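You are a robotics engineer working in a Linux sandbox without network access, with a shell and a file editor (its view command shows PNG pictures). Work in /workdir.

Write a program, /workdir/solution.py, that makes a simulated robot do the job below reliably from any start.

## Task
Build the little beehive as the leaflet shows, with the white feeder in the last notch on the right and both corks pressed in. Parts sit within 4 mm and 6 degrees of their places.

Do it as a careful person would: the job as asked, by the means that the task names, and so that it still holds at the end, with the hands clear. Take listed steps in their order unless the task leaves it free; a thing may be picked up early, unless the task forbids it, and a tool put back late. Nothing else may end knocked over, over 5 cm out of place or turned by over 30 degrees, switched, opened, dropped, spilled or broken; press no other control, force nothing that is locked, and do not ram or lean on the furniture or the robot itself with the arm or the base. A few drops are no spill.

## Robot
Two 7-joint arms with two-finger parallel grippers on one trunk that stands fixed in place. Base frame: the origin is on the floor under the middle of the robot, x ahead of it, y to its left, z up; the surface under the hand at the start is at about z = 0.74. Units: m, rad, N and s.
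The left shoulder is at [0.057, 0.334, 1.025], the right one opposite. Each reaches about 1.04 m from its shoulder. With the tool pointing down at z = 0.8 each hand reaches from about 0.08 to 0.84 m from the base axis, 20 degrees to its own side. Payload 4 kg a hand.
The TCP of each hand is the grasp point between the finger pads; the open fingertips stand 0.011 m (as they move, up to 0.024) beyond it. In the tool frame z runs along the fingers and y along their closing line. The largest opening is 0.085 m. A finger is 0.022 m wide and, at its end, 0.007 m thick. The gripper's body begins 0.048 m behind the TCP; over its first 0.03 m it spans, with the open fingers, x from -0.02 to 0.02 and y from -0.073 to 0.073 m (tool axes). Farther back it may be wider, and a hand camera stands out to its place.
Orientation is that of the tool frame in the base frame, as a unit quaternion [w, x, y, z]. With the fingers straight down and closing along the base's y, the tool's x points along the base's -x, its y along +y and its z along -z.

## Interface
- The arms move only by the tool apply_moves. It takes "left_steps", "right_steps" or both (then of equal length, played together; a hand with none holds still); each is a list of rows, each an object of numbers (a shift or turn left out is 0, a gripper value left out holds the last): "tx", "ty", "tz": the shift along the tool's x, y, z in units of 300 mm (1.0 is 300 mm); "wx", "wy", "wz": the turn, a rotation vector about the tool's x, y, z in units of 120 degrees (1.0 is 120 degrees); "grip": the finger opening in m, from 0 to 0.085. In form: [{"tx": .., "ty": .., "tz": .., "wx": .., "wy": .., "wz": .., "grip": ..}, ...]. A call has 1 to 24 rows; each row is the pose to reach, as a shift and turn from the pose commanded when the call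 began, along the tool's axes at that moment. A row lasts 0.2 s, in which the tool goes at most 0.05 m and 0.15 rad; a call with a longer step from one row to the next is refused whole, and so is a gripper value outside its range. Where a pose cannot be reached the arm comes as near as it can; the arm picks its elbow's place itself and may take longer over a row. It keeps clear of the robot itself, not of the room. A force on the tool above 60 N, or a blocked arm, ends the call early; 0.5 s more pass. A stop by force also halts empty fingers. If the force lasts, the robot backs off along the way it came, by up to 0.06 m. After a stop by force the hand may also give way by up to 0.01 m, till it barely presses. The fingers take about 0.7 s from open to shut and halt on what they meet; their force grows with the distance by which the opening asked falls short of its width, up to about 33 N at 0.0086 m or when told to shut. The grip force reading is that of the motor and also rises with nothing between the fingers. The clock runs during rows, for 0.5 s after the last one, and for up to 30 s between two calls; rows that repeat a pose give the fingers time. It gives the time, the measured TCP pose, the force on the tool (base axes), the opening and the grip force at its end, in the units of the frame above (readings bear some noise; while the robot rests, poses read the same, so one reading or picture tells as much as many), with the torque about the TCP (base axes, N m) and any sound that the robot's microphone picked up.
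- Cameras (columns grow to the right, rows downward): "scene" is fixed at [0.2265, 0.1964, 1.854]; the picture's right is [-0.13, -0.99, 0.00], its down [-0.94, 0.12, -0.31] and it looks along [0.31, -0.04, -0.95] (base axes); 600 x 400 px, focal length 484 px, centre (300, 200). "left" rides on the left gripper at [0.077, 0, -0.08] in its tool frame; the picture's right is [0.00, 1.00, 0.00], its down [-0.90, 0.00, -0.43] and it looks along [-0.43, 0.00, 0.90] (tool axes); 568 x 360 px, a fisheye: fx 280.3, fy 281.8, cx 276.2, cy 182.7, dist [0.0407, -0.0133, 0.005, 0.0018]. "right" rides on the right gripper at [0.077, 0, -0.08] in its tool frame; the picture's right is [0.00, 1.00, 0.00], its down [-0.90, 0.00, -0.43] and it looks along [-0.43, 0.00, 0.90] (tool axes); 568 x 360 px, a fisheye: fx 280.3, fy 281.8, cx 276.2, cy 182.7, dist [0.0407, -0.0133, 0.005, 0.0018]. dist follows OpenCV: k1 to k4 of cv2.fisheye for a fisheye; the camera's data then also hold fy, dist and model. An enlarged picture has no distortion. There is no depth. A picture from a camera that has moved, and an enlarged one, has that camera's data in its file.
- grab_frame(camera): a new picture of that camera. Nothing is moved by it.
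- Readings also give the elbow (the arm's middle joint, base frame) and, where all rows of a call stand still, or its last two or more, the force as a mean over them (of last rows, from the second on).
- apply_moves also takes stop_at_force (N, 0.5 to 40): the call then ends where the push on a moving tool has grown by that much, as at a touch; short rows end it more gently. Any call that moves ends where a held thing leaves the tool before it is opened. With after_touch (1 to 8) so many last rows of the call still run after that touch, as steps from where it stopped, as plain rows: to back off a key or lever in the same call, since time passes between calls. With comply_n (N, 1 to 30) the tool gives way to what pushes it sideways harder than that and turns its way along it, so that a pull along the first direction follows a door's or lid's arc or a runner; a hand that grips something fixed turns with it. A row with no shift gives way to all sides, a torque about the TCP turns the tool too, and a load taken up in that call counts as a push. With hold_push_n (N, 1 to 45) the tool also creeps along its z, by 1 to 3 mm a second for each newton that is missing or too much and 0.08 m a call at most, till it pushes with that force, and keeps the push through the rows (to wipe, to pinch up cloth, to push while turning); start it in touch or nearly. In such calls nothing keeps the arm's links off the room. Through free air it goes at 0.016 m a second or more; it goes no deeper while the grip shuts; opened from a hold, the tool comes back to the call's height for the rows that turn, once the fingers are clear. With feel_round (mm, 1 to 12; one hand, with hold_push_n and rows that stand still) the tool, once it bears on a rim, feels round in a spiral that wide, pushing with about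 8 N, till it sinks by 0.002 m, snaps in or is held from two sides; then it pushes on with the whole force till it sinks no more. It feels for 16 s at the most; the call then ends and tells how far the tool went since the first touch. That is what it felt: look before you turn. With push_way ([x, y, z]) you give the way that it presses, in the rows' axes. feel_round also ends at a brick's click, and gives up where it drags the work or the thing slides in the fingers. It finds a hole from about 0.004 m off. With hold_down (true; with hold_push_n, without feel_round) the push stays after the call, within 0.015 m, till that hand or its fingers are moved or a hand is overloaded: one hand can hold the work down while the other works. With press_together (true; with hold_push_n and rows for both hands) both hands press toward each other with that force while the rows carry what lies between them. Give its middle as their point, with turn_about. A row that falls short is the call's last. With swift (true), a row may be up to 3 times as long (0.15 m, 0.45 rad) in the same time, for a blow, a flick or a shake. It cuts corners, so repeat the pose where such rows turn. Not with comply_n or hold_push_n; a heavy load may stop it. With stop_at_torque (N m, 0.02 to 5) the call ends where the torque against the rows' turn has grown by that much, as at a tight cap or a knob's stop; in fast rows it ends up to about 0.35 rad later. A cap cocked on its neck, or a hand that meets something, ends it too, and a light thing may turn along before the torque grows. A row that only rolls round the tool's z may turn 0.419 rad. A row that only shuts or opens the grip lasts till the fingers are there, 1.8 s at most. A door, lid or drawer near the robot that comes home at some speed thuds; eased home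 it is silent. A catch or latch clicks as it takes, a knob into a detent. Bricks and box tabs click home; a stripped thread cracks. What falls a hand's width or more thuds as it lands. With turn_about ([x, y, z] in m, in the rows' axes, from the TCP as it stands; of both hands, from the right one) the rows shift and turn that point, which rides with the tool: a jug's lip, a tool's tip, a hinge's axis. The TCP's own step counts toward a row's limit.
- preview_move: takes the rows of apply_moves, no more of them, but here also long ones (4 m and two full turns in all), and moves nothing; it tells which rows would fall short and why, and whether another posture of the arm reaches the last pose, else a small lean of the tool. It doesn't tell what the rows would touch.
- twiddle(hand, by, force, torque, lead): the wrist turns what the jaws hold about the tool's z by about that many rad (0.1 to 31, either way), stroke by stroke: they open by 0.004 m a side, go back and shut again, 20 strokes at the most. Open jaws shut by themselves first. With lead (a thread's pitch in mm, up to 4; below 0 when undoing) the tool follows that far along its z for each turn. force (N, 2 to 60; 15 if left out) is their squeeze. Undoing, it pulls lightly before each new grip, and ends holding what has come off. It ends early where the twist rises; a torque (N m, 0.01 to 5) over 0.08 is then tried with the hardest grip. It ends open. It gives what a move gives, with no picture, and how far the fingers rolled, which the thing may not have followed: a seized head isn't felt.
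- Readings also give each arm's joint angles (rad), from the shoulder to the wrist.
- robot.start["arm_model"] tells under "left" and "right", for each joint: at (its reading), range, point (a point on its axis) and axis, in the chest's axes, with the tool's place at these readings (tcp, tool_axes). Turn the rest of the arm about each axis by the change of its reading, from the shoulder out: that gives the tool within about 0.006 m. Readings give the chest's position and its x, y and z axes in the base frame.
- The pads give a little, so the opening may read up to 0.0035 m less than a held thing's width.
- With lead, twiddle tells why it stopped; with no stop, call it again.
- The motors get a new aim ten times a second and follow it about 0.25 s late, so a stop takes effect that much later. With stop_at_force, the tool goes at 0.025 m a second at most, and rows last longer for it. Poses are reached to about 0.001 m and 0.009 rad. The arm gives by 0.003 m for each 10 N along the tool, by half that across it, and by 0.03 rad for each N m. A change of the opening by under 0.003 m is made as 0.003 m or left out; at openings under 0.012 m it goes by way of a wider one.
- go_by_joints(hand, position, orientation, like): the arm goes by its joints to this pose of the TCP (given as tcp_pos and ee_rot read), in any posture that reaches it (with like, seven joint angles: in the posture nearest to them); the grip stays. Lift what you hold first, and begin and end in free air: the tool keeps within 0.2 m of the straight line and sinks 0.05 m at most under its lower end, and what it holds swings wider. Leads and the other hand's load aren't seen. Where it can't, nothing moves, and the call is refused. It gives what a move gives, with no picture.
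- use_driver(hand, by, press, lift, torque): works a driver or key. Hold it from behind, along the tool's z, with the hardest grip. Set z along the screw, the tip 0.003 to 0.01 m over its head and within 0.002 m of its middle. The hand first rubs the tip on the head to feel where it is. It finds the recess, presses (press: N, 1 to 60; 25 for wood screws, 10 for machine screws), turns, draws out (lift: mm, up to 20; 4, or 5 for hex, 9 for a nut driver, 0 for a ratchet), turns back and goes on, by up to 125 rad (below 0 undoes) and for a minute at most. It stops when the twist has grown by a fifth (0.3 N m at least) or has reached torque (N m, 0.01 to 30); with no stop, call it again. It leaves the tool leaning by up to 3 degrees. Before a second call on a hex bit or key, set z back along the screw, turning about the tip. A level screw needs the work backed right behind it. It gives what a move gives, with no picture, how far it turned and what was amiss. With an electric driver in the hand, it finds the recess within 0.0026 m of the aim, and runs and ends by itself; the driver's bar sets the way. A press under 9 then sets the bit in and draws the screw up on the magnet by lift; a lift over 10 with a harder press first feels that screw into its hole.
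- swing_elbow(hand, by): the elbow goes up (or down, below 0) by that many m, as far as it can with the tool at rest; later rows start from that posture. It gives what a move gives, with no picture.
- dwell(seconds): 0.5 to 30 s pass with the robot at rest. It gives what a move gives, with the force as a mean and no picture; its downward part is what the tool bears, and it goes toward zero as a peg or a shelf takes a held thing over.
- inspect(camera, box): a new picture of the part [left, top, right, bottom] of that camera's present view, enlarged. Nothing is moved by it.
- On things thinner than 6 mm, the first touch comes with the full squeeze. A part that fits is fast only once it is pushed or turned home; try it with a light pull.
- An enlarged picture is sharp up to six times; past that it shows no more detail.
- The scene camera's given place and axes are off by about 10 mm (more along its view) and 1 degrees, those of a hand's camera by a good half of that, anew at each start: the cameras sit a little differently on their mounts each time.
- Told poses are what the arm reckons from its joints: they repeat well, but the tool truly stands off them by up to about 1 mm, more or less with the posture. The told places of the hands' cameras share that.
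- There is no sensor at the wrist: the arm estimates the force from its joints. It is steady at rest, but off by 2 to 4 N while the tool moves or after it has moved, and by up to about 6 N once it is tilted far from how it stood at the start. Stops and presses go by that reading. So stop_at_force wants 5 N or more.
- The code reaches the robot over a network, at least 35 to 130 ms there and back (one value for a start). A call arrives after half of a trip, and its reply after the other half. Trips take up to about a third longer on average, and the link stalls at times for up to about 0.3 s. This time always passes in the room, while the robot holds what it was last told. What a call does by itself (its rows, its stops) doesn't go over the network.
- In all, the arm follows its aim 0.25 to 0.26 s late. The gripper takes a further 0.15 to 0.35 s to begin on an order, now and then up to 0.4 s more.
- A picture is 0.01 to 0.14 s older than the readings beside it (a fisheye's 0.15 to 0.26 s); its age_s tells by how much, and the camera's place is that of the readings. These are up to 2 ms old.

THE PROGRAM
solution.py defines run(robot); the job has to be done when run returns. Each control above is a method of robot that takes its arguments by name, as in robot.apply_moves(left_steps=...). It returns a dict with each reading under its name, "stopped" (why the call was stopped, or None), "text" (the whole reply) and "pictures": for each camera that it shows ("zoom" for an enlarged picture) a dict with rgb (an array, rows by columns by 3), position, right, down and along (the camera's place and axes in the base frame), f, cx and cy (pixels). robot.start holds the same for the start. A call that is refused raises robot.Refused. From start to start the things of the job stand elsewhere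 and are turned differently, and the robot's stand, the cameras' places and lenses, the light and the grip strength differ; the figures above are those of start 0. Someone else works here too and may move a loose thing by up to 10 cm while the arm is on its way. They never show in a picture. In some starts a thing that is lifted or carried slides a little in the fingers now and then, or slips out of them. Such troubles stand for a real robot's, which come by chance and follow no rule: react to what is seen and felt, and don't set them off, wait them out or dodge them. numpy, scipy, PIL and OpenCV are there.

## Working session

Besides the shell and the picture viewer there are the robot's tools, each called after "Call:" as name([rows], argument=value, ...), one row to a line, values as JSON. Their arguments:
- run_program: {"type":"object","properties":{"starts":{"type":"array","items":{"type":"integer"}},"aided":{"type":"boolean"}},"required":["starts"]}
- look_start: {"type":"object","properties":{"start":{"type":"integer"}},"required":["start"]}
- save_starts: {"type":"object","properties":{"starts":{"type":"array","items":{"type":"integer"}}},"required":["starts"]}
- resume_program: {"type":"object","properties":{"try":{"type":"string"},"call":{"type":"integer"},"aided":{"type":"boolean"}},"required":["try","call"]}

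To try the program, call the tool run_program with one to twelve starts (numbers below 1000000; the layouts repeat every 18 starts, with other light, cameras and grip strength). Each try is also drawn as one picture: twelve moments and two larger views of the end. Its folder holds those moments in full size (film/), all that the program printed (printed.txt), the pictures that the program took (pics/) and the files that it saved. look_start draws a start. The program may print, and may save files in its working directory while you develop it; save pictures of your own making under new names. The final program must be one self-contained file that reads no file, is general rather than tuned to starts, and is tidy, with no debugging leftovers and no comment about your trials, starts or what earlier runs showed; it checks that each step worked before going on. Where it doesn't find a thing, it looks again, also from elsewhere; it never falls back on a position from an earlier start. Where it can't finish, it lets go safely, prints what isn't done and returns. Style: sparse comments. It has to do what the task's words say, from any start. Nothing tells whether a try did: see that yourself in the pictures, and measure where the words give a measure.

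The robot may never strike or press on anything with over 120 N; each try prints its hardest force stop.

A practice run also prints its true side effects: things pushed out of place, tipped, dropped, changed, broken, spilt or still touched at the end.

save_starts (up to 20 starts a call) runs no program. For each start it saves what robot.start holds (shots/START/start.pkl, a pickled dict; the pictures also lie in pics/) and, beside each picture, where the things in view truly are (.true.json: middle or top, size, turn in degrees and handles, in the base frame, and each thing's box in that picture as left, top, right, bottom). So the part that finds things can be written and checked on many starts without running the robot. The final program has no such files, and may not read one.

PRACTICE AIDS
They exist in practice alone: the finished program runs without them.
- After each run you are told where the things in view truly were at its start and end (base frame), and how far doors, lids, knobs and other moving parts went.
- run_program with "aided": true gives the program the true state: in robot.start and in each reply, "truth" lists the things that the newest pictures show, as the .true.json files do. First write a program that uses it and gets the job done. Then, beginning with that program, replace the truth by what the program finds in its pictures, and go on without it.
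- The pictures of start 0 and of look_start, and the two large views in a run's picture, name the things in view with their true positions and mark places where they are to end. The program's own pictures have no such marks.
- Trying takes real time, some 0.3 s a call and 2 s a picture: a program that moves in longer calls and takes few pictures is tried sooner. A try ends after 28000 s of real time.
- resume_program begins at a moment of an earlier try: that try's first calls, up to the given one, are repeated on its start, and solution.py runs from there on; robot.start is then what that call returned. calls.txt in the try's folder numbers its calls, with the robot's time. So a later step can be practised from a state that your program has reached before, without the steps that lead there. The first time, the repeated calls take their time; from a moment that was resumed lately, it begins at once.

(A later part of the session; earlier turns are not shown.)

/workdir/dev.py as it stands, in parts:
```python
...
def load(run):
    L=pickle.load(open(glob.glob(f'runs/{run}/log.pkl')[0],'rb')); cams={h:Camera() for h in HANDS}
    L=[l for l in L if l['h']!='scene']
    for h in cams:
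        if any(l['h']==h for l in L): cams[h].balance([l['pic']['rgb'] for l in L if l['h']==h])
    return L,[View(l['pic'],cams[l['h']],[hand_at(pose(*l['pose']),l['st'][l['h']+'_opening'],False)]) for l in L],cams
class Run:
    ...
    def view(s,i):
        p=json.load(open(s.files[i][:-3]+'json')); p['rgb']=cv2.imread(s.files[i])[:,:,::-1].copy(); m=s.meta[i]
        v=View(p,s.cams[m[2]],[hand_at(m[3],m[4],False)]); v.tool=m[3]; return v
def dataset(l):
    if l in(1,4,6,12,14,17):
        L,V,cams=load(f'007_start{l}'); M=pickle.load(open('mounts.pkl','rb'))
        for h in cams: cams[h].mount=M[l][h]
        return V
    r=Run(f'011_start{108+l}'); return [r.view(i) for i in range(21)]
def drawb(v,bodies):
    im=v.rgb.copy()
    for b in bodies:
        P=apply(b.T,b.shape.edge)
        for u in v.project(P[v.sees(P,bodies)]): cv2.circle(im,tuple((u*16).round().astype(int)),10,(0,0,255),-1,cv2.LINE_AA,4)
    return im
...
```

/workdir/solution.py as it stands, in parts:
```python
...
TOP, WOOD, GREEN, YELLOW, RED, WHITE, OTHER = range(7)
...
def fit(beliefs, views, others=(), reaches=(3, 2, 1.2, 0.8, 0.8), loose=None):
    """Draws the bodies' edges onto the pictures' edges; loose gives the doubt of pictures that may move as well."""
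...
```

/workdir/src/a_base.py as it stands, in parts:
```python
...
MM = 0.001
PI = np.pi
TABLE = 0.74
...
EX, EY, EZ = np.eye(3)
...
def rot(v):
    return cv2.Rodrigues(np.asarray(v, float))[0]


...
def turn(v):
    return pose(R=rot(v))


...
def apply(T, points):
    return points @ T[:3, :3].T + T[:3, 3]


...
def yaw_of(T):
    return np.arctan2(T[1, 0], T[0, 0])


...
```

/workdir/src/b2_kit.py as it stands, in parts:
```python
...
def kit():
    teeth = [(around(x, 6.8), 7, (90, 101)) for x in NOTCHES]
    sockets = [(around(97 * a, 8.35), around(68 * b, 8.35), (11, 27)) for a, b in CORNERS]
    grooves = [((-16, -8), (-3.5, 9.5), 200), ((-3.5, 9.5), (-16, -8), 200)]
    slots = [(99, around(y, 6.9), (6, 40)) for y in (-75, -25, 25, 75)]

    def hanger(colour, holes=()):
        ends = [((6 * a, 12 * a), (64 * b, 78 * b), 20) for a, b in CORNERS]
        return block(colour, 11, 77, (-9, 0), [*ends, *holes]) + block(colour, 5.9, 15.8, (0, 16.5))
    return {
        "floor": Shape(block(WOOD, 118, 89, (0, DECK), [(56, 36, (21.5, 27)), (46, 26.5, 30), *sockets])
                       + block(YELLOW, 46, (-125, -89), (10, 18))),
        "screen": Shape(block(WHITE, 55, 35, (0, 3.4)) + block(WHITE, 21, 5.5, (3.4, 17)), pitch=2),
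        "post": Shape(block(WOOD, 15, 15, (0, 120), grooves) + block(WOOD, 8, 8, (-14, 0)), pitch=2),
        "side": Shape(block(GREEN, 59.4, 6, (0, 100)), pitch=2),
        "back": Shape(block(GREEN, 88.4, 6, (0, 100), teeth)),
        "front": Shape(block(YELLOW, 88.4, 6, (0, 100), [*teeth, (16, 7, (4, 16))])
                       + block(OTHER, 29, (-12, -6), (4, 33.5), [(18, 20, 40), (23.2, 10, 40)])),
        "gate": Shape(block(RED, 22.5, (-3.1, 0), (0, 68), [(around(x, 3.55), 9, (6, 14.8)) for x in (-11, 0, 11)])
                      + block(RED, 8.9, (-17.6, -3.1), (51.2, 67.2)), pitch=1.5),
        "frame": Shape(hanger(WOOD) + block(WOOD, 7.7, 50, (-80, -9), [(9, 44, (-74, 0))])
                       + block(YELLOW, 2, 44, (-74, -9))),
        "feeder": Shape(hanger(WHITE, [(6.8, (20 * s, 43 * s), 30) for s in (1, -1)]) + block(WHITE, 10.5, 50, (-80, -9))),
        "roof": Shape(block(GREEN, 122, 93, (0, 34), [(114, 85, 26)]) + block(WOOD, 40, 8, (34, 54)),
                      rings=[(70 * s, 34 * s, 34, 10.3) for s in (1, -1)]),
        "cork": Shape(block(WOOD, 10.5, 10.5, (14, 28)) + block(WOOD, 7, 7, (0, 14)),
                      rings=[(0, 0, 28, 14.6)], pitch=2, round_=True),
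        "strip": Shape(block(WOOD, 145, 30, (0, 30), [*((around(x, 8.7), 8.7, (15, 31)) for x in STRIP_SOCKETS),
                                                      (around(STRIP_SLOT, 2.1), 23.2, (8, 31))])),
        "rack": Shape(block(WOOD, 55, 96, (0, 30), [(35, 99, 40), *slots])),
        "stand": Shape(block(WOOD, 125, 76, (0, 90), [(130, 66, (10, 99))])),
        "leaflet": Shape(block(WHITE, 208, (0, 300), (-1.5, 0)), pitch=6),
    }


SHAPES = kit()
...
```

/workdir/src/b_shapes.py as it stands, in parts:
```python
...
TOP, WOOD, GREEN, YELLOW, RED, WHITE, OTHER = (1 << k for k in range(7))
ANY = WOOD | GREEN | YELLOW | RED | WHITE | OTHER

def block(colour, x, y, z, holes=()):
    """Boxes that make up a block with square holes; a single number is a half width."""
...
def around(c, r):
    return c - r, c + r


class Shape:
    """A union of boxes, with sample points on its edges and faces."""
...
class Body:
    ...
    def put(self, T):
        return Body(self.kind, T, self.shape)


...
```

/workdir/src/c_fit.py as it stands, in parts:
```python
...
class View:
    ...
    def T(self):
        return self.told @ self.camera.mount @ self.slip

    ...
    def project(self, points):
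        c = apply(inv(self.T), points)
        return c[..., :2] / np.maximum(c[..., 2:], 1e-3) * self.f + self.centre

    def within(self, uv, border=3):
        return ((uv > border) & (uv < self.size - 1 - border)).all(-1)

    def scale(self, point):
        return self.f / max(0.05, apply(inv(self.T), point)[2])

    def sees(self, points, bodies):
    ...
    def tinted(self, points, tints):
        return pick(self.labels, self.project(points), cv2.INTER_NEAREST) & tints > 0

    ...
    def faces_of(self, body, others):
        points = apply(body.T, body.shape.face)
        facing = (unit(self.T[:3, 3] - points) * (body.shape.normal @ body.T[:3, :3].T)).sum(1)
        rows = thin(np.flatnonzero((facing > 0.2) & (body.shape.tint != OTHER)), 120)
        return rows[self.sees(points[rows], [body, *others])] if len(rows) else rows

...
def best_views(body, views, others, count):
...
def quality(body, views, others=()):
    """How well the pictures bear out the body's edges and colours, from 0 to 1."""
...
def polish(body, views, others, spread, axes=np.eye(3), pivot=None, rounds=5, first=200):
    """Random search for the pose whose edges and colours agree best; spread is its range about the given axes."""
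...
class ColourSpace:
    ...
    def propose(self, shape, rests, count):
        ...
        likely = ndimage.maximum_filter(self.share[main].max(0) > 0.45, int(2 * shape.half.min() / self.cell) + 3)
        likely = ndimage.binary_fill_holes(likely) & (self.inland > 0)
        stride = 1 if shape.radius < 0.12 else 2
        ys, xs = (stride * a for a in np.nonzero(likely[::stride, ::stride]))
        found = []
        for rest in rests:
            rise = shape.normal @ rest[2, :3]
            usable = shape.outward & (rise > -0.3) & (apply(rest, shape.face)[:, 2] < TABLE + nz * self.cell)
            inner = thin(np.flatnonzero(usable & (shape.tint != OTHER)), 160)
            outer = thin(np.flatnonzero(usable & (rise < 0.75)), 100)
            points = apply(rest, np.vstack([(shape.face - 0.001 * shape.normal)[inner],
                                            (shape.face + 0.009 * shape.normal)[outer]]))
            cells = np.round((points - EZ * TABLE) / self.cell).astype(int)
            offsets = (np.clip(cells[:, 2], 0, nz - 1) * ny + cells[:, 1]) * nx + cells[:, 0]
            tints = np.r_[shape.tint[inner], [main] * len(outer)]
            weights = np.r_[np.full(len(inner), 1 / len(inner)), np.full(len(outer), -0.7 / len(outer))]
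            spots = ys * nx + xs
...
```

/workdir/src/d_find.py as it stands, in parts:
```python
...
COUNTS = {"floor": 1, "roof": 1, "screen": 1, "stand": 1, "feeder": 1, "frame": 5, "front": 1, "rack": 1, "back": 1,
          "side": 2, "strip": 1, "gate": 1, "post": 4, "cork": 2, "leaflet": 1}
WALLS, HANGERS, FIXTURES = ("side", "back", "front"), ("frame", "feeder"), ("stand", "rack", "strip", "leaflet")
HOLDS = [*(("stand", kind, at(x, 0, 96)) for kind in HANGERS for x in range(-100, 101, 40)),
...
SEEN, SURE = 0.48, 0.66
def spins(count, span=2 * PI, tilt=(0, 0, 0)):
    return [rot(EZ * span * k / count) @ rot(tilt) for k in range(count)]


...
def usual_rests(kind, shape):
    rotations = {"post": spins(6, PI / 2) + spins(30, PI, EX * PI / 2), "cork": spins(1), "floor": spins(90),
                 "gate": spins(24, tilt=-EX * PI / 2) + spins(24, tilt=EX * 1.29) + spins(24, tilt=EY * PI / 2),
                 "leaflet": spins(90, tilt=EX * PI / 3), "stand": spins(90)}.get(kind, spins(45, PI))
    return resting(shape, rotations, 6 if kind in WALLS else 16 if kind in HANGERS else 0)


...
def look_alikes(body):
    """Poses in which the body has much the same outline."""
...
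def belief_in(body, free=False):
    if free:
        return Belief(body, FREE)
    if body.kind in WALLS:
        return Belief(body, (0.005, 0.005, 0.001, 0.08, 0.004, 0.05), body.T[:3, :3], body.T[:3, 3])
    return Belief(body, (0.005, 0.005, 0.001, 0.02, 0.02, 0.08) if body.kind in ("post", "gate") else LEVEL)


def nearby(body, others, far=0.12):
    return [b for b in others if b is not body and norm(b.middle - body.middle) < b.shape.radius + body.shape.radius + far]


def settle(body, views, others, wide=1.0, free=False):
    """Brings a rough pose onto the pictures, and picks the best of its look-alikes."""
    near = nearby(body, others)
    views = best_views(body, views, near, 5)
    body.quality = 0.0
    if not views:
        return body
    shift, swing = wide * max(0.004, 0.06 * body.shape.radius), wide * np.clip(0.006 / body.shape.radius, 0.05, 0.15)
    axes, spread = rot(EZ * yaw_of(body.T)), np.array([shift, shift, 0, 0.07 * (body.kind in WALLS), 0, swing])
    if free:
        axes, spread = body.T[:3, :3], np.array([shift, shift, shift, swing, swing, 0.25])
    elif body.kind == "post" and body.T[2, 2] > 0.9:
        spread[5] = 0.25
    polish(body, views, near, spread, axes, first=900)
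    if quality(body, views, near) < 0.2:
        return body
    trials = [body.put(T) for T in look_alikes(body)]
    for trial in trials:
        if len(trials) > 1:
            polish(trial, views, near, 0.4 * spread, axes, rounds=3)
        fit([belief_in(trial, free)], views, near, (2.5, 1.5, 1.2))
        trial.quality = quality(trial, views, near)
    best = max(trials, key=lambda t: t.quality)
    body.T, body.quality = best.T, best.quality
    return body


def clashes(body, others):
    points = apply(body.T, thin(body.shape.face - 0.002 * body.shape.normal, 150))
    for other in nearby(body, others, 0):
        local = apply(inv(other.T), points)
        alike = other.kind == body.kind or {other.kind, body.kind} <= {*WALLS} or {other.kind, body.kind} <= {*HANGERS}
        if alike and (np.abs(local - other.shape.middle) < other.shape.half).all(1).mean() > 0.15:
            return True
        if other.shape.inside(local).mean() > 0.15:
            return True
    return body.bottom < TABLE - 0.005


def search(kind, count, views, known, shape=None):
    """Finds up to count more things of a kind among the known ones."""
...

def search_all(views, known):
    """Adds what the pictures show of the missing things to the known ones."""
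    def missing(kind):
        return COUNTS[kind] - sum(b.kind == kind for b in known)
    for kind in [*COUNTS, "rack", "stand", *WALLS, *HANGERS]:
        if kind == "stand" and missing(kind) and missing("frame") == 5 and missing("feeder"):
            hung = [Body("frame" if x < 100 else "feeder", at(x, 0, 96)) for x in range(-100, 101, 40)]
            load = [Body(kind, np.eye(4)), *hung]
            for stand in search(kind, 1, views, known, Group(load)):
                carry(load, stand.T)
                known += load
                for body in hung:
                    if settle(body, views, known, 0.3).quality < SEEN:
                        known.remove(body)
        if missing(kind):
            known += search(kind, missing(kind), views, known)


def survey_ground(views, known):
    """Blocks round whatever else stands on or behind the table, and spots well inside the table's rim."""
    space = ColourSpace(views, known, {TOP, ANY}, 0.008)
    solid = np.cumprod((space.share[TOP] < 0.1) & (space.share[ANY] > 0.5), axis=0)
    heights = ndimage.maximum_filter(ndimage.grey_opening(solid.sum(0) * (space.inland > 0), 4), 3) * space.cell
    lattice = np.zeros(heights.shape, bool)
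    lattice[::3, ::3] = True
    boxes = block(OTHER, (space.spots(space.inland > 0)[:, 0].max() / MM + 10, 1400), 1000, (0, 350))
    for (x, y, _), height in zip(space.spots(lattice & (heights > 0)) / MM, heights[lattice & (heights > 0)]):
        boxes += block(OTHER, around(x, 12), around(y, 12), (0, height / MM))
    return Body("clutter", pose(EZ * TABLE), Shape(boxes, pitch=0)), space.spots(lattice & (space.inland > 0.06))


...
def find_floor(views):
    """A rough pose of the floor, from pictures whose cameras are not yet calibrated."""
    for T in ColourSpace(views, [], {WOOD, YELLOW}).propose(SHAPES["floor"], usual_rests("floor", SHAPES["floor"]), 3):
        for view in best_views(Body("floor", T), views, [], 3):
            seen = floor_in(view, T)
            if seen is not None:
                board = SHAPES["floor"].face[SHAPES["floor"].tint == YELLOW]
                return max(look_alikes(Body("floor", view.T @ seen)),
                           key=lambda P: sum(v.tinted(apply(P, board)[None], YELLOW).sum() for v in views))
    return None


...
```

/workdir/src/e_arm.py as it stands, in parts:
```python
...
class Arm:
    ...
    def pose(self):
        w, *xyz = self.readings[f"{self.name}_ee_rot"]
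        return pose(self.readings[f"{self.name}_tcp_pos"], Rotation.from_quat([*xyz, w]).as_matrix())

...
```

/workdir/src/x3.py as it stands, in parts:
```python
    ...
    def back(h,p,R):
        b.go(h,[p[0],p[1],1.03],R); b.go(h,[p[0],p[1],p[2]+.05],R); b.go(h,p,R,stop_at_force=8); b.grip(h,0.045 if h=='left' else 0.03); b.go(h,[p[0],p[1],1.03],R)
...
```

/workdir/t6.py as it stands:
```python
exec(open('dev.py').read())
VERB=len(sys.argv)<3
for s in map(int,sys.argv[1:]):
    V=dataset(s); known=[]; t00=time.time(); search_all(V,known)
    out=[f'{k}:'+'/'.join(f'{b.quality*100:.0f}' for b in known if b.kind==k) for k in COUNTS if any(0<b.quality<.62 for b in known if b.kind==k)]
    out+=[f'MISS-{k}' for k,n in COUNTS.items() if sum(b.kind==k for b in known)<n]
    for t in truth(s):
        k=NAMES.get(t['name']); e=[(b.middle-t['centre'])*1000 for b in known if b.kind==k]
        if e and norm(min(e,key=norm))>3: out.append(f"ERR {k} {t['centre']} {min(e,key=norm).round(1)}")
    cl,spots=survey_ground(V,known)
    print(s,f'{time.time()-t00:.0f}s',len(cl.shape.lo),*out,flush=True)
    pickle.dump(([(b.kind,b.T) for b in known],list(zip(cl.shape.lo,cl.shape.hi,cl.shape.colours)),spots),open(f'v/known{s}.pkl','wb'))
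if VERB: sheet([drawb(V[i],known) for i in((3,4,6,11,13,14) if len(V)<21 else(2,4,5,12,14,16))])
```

View /workdir/v/m.png

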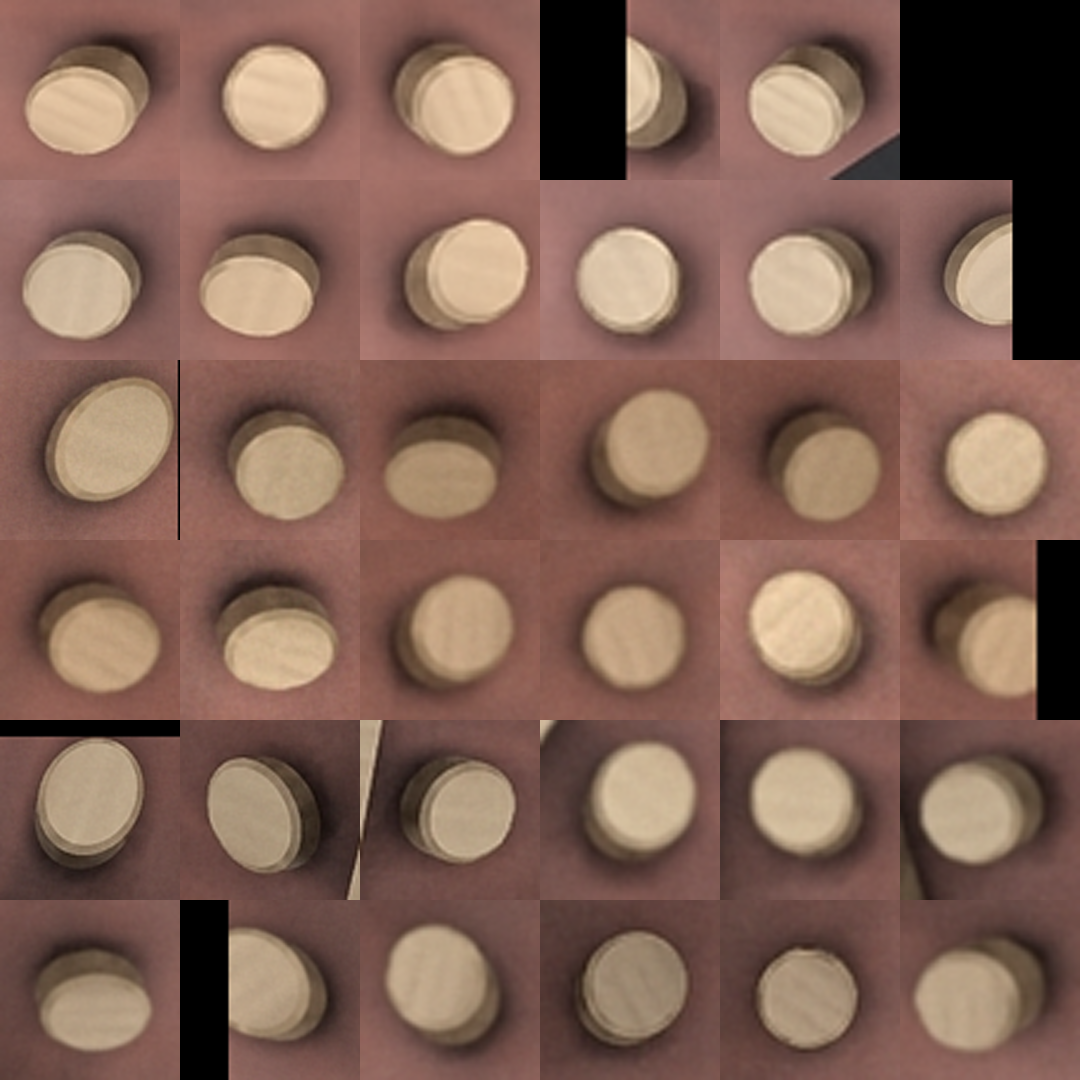

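```bash
cd /workdir; python3 - <<'E'
import re
p='src/b2_kit.py'; s=open(p).read()
s=s.replace('''        "cork": Shape(block(WOOD, 10.5, 10.5, (14, 28)) + block(WOOD, 7, 7, (0, 14)),
                      rings=[(0, 0, 28, 14.6)], pitch=2, round_=True),
''','''        "cork": Shape(disc(14.8, (10.5, 21.2)) + disc(9.8, (0, 10.5)),
                      rings=[(0, 0, 21.2, 15), (0, 0, 10.5, 15)], pitch=2, round_=True),
''')
s=s.replace('''    return {
        "floor"''','''
    def disc(r, z):
        return [box for a in (0.3, PI / 4, PI / 2 - 0.3) for box in block(WOOD, r * np.cos(a), r * np.sin(a), z)]
    return {
        "floor"''')
s=s.replace('''        "leaflet": Shape(block(WHITE, 208, (0, 300), (-1.5, 0)), pitch=6),
''','')
open(p,'w').write(s)
p='src/d_find.py'; s=open(p).read()
s=s.replace(', "cork": 2, "leaflet": 1}',', "cork": 2}').replace('("stand", "rack", "strip", "leaflet")','("stand", "rack", "strip")')
s=s.replace('''                 "leaflet": spins(90, tilt=EX * PI / 3), "stand"''','''                 "stand"''')
s=s.replace('''        if missing(kind):
            known += search(kind, missing(kind), views, known)
''','''        if kind in ("front", "gate"):
            align(views, known)
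        if missing(kind):
            known += search(kind, missing(kind), views, known)
''')
s=s.replace('''def search_all(views, known):''','''def align(views, known):
    """Evens out the arms' small errors between the pictures."""
    sure = [belief_in(b) for b in known if b.quality > SEEN and b.kind not in ("post", "gate")]
    fit(sure, views, known, (3, 2, 1.5, 1.2), {view: (0.0015, 0.003) for view in views})


def search_all(views, known):''')
open(p,'w').write(s)
E
(python3 t6.py 0 1 2 3 4 5 6 7 8 > v/o1 2>&1 &) ; python3 t6.py 9 10 11 12 13 14 15 16 17 > v/o2 2>&1; sleep 20; cat v/o1 v/o2
```

```text
0 28s 153
1 31s 189 side:67/60
2 29s 186
3 28s 141
4 26s 143
5 29s 177
6 41s 193
7 45s 170 feeder:59
8 29s 152
9 44s 182 post:85/79/77/54 ERR post [0.645, 0.264, 0.807] [3.4 0.8 0.1]
10 29s 118
11 39s 198 side:83/56 post:86/81/79/49 ERR post [0.651, 0.464, 0.807] [-152.4   96.2    0.8] ERR front [0.321, 0.405, 0.796] [5.  0.2 0.4]
12 30s 148 gate:61 MISS-feeder
13 41s 162 MISS-post ERR post [0.221, 0.367, 0.807] [159.6 136.8   0.6]
14 44s 200 back:58 ERR front [0.312, 0.388, 0.796] [ 5.6 -0.5  0. ]
15 26s 129 feeder:52
16 30s 149
17 27s 169 frame:61/63/71/73/71
```

```bash
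cd /workdir; cat > t11.py <<'E'
exec(open('dev.py').read())
def crop(v,known,p,r=0.11,n=280):
    u=v.project(np.array(p)).round().astype(int); k=int(v.scale(np.array(p))*r)
    im=cv2.copyMakeBorder(drawb(v,known),200,200,200,200,0)[u[1]+200-k:u[1]+200+k,u[0]+200-k:u[0]+200+k]
    return cv2.resize(im,(n,n),interpolation=cv2.INTER_CUBIC)
rows=[]
for s,p in ((9,[0.645, 0.264, 0.807]),(11,[0.651, 0.464, 0.807]),(13,[0.221, 0.367, 0.807]),(11,[0.38,0.405,0.796])):
    V=dataset(s); known=[Body(k,T) for k,T in pickle.load(open(f'v/known{s}.pkl','rb'))[0]]
    vs=[v for v in V if v.within(v.project(np.array(p)),15)]
    vs=sorted(vs,key=lambda v:-v.scale(np.array(p)))[:5]
    r=[crop(v,known,p) for v in vs]
    while len(r)<5: r.append(r[0]*0)
    rows.append(np.hstack(r))
cv2.imwrite('v/m.png',np.vstack(rows)[:,:,::-1])
E
python3 t11.py
```

```text
(no output)
```

View /workdir/v/m.png

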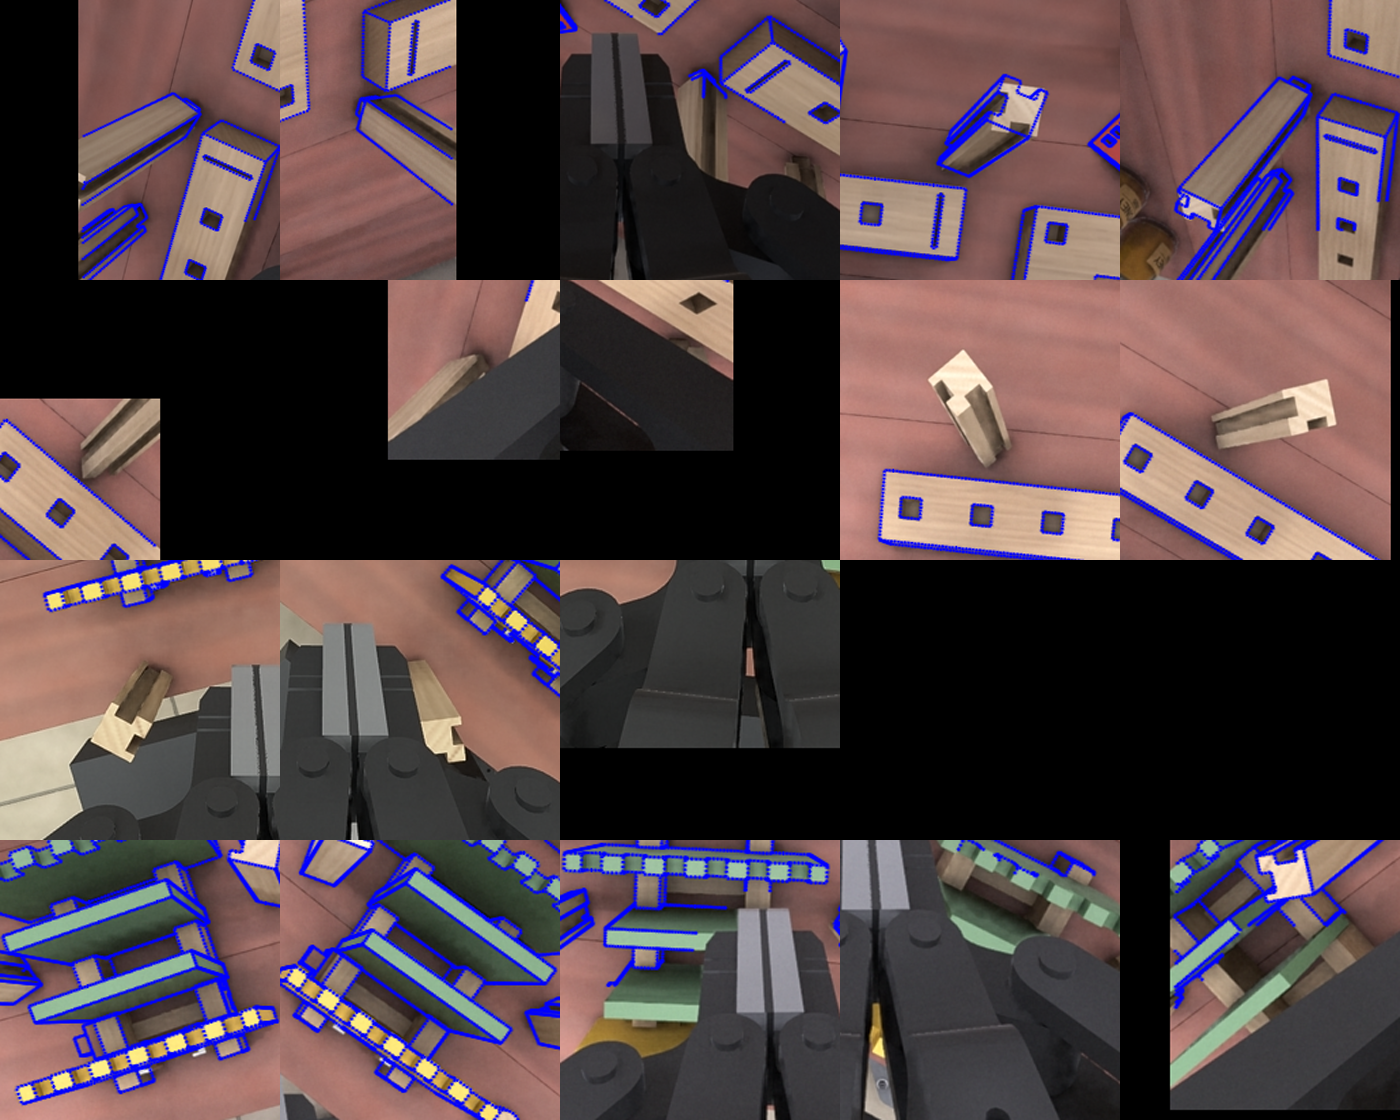

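```bash
cd /workdir; python3 - <<'E'
p='src/b2_kit.py'; s=open(p).read()
s=s.replace("+ block(OTHER, 29, (-12, -6)","+ block(METAL, 29, (-12, -6)")
open(p,'w').write(s)
p='src/b_shapes.py'; s=open(p).read()
s=s.replace("ANY = WOOD | GREEN | YELLOW | RED | WHITE | OTHER","METAL = WHITE | OTHER\nANY = WOOD | GREEN | YELLOW | RED | METAL")
open(p,'w').write(s)
p='src/c_fit.py'; s=open(p).read()
s=s.replace("np.flatnonzero((facing > 0.2) & (body.shape.tint != OTHER))","np.flatnonzero(facing > 0.2)")
s=s.replace("np.flatnonzero(usable & (shape.tint != OTHER))","np.flatnonzero(usable)")
open(p,'w').write(s)
p='src/d_find.py'; s=open(p).read()
a=s.index("def settle("); b=s.index("def clashes(")
s=s[:a]+'''def telltale(body, views, others):
    """How well the pictures bear out the one feature that tells the body's front from its back."""
    rows = body.shape.tint == {"floor": YELLOW, "front": METAL}.get(body.kind, 0)
    if not rows.any():
        return 0.0
    points, tint = apply(body.T, body.shape.face[rows]), body.shape.tint[rows]
    votes = np.concatenate([v.tinted(points[None], tint)[0][v.sees(points, [body, *others])] for v in views])
    return (votes - 0.3).sum() / (len(votes) + 10)


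def settle(body, views, others, wide=1.0, free=False):
    """Brings a rough pose onto the pictures, and picks the best of its look-alikes."""
    near = nearby(body, others)
    views = best_views(body, views, near, 5)
    shift, swing = wide * max(0.004, 0.06 * body.shape.radius), wide * np.clip(0.006 / body.shape.radius, 0.05, 0.15)
    axes, spread = rot(EZ * yaw_of(body.T)), np.array([shift, shift, 0, 0.07 * (body.kind in WALLS), 0, swing])
    if free:
        axes, spread = body.T[:3, :3], np.array([shift, shift, shift, swing, swing, 0.25])
    elif body.kind == "post" and body.T[2, 2] > 0.9:
        spread[5] = 0.25
    twist = 0.07 * EX if body.kind in WALLS else 0.5 * EZ if spread[5] == 0.25 else None
    trials = []
    for start in [body.T] if twist is None else [body.T, body.T @ turn(twist), body.T @ turn(-twist)]:
        if any(trial.quality > SURE + 0.06 for trial in trials):
            break
        rough = body.put(start)
        polish(rough, views, near, spread, axes, first=900)
        poses = look_alikes(rough) if quality(rough, views, near) > 0.2 else []
        for trial in map(body.put, poses):
            if len(poses) > 1:
                polish(trial, views, near, 0.4 * spread, axes, rounds=3)
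            fit([belief_in(trial, free)], views, near, (2.5, 1.5, 1.2))
            trial.quality = quality(trial, views, near)
            trials.append(trial)
    best = max(trials, key=lambda t: t.quality + 0.4 * telltale(t, views, near), default=body.put(body.T))
    body.T, body.quality = best.T, best.quality
    return body


'''+s[b:]
s=s.replace('''                board = SHAPES["floor"].face[SHAPES["floor"].tint == YELLOW]
                return max(look_alikes(Body("floor", view.T @ seen)),
                           key=lambda P: sum(v.tinted(apply(P, board)[None], YELLOW).sum() for v in views))
''','''                return max(look_alikes(Body("floor", view.T @ seen)), key=lambda P: telltale(Body("floor", P), views, []))
''')
s=s.replace('''    for (x, y, _), height in zip(space.spots(lattice & (heights > 0)) / MM, heights[lattice & (heights > 0)]):
        boxes += block(OTHER, around(x, 12), around(y, 12), (0, height / MM))
''','''    levels = np.where(heights > 0.16, 270, np.ceil(heights / 0.04) * 40)[::3, ::3]
    for y, row in zip(space.origin[1] / MM + 24 * np.arange(len(levels)), levels):
        cuts = np.flatnonzero(np.diff(np.r_[0, row, 0]))
        for a, b in zip(cuts, cuts[1:]):
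            if row[a]:
                boxes += block(OTHER, space.origin[0] / MM + 24 * np.array([a, b]) - 12, around(y, 12), (0, row[a]))
''')
open(p,'w').write(s)
E
(python3 t6.py 0 1 2 3 4 5 6 7 8 > v/o1 2>&1 &) ; python3 t6.py 9 10 11 12 13 14 15 16 17 > v/o2 2>&1; sleep 20; cat v/o1 v/o2
cat >> dev.py <<'E'
def topview(bodies,n=0.33,spots=()):
    im=np.full((int(1000*n),int(1400*n),3),255,np.uint8)
    P=lambda p:np.c_[(0.75-p[:,1]),(1.1-p[:,0])]*1000*n
    for p in P(np.array(spots).reshape(-1,3)): im[int(p[1])%im.shape[0],int(p[0])%im.shape[1]]=0
    boxes=[(c[:,2].max(),c,col,b.kind) for b in bodies for c,col in zip(apply(b.T,b.shape.corners),b.shape.colours)]
    for z,c,col,k in sorted(boxes,key=lambda x:x[0]):
        g=int(220-(z-TABLE)*500); rgb={WOOD:(220,180,120),GREEN:(0,140,0),YELLOW:(240,200,0),RED:(255,0,0),WHITE:(170,220,255)}.get(col,(g,g,g))
        if k in('post','cork'): rgb=(130,60,0)
        cv2.fillConvexPoly(im,cv2.convexHull(P(c).round().astype(np.int32)),rgb)
    return im
def scene(s):
    K,cl,spots=pickle.load(open(f'v/known{s}.pkl','rb'))
    return [Body(k,T) for k,T in K],Body('clutter',pose(EZ*TABLE),Shape(cl,pitch=0)),spots
E
python3 - <<'E'
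exec(open('dev.py').read())
ims=[]
for s in range(18):
    K,cl,spots=scene(s); im=topview(K+[cl],0.26,spots); cv2.putText(im,str(s),(5,250),0,0.7,(0,0,255),2); ims.append(im)
ims+=[im*0]*2
cv2.imwrite('v/m.png',np.vstack([np.hstack(ims[i:i+4]) for i in range(0,20,4)])[:,:,::-1])
E
```

```text
0 31s 65
1 33s 91 side:67/60
2 32s 89
3 31s 67
4 29s 62
5 34s 79
6 44s 92
7 28s 96 feeder:59
8 29s 81
9 32s 90
10 30s 51
11 30s 97
12 37s 73 gate:62 MISS-feeder
13 55s 73 MISS-post ERR post [0.221, 0.367, 0.807] [159.6 136.8   0.6]
14 46s 89 back:58
15 26s 69 feeder:52
16 31s 74
17 27s 85 frame:61/63/71/73/71
```

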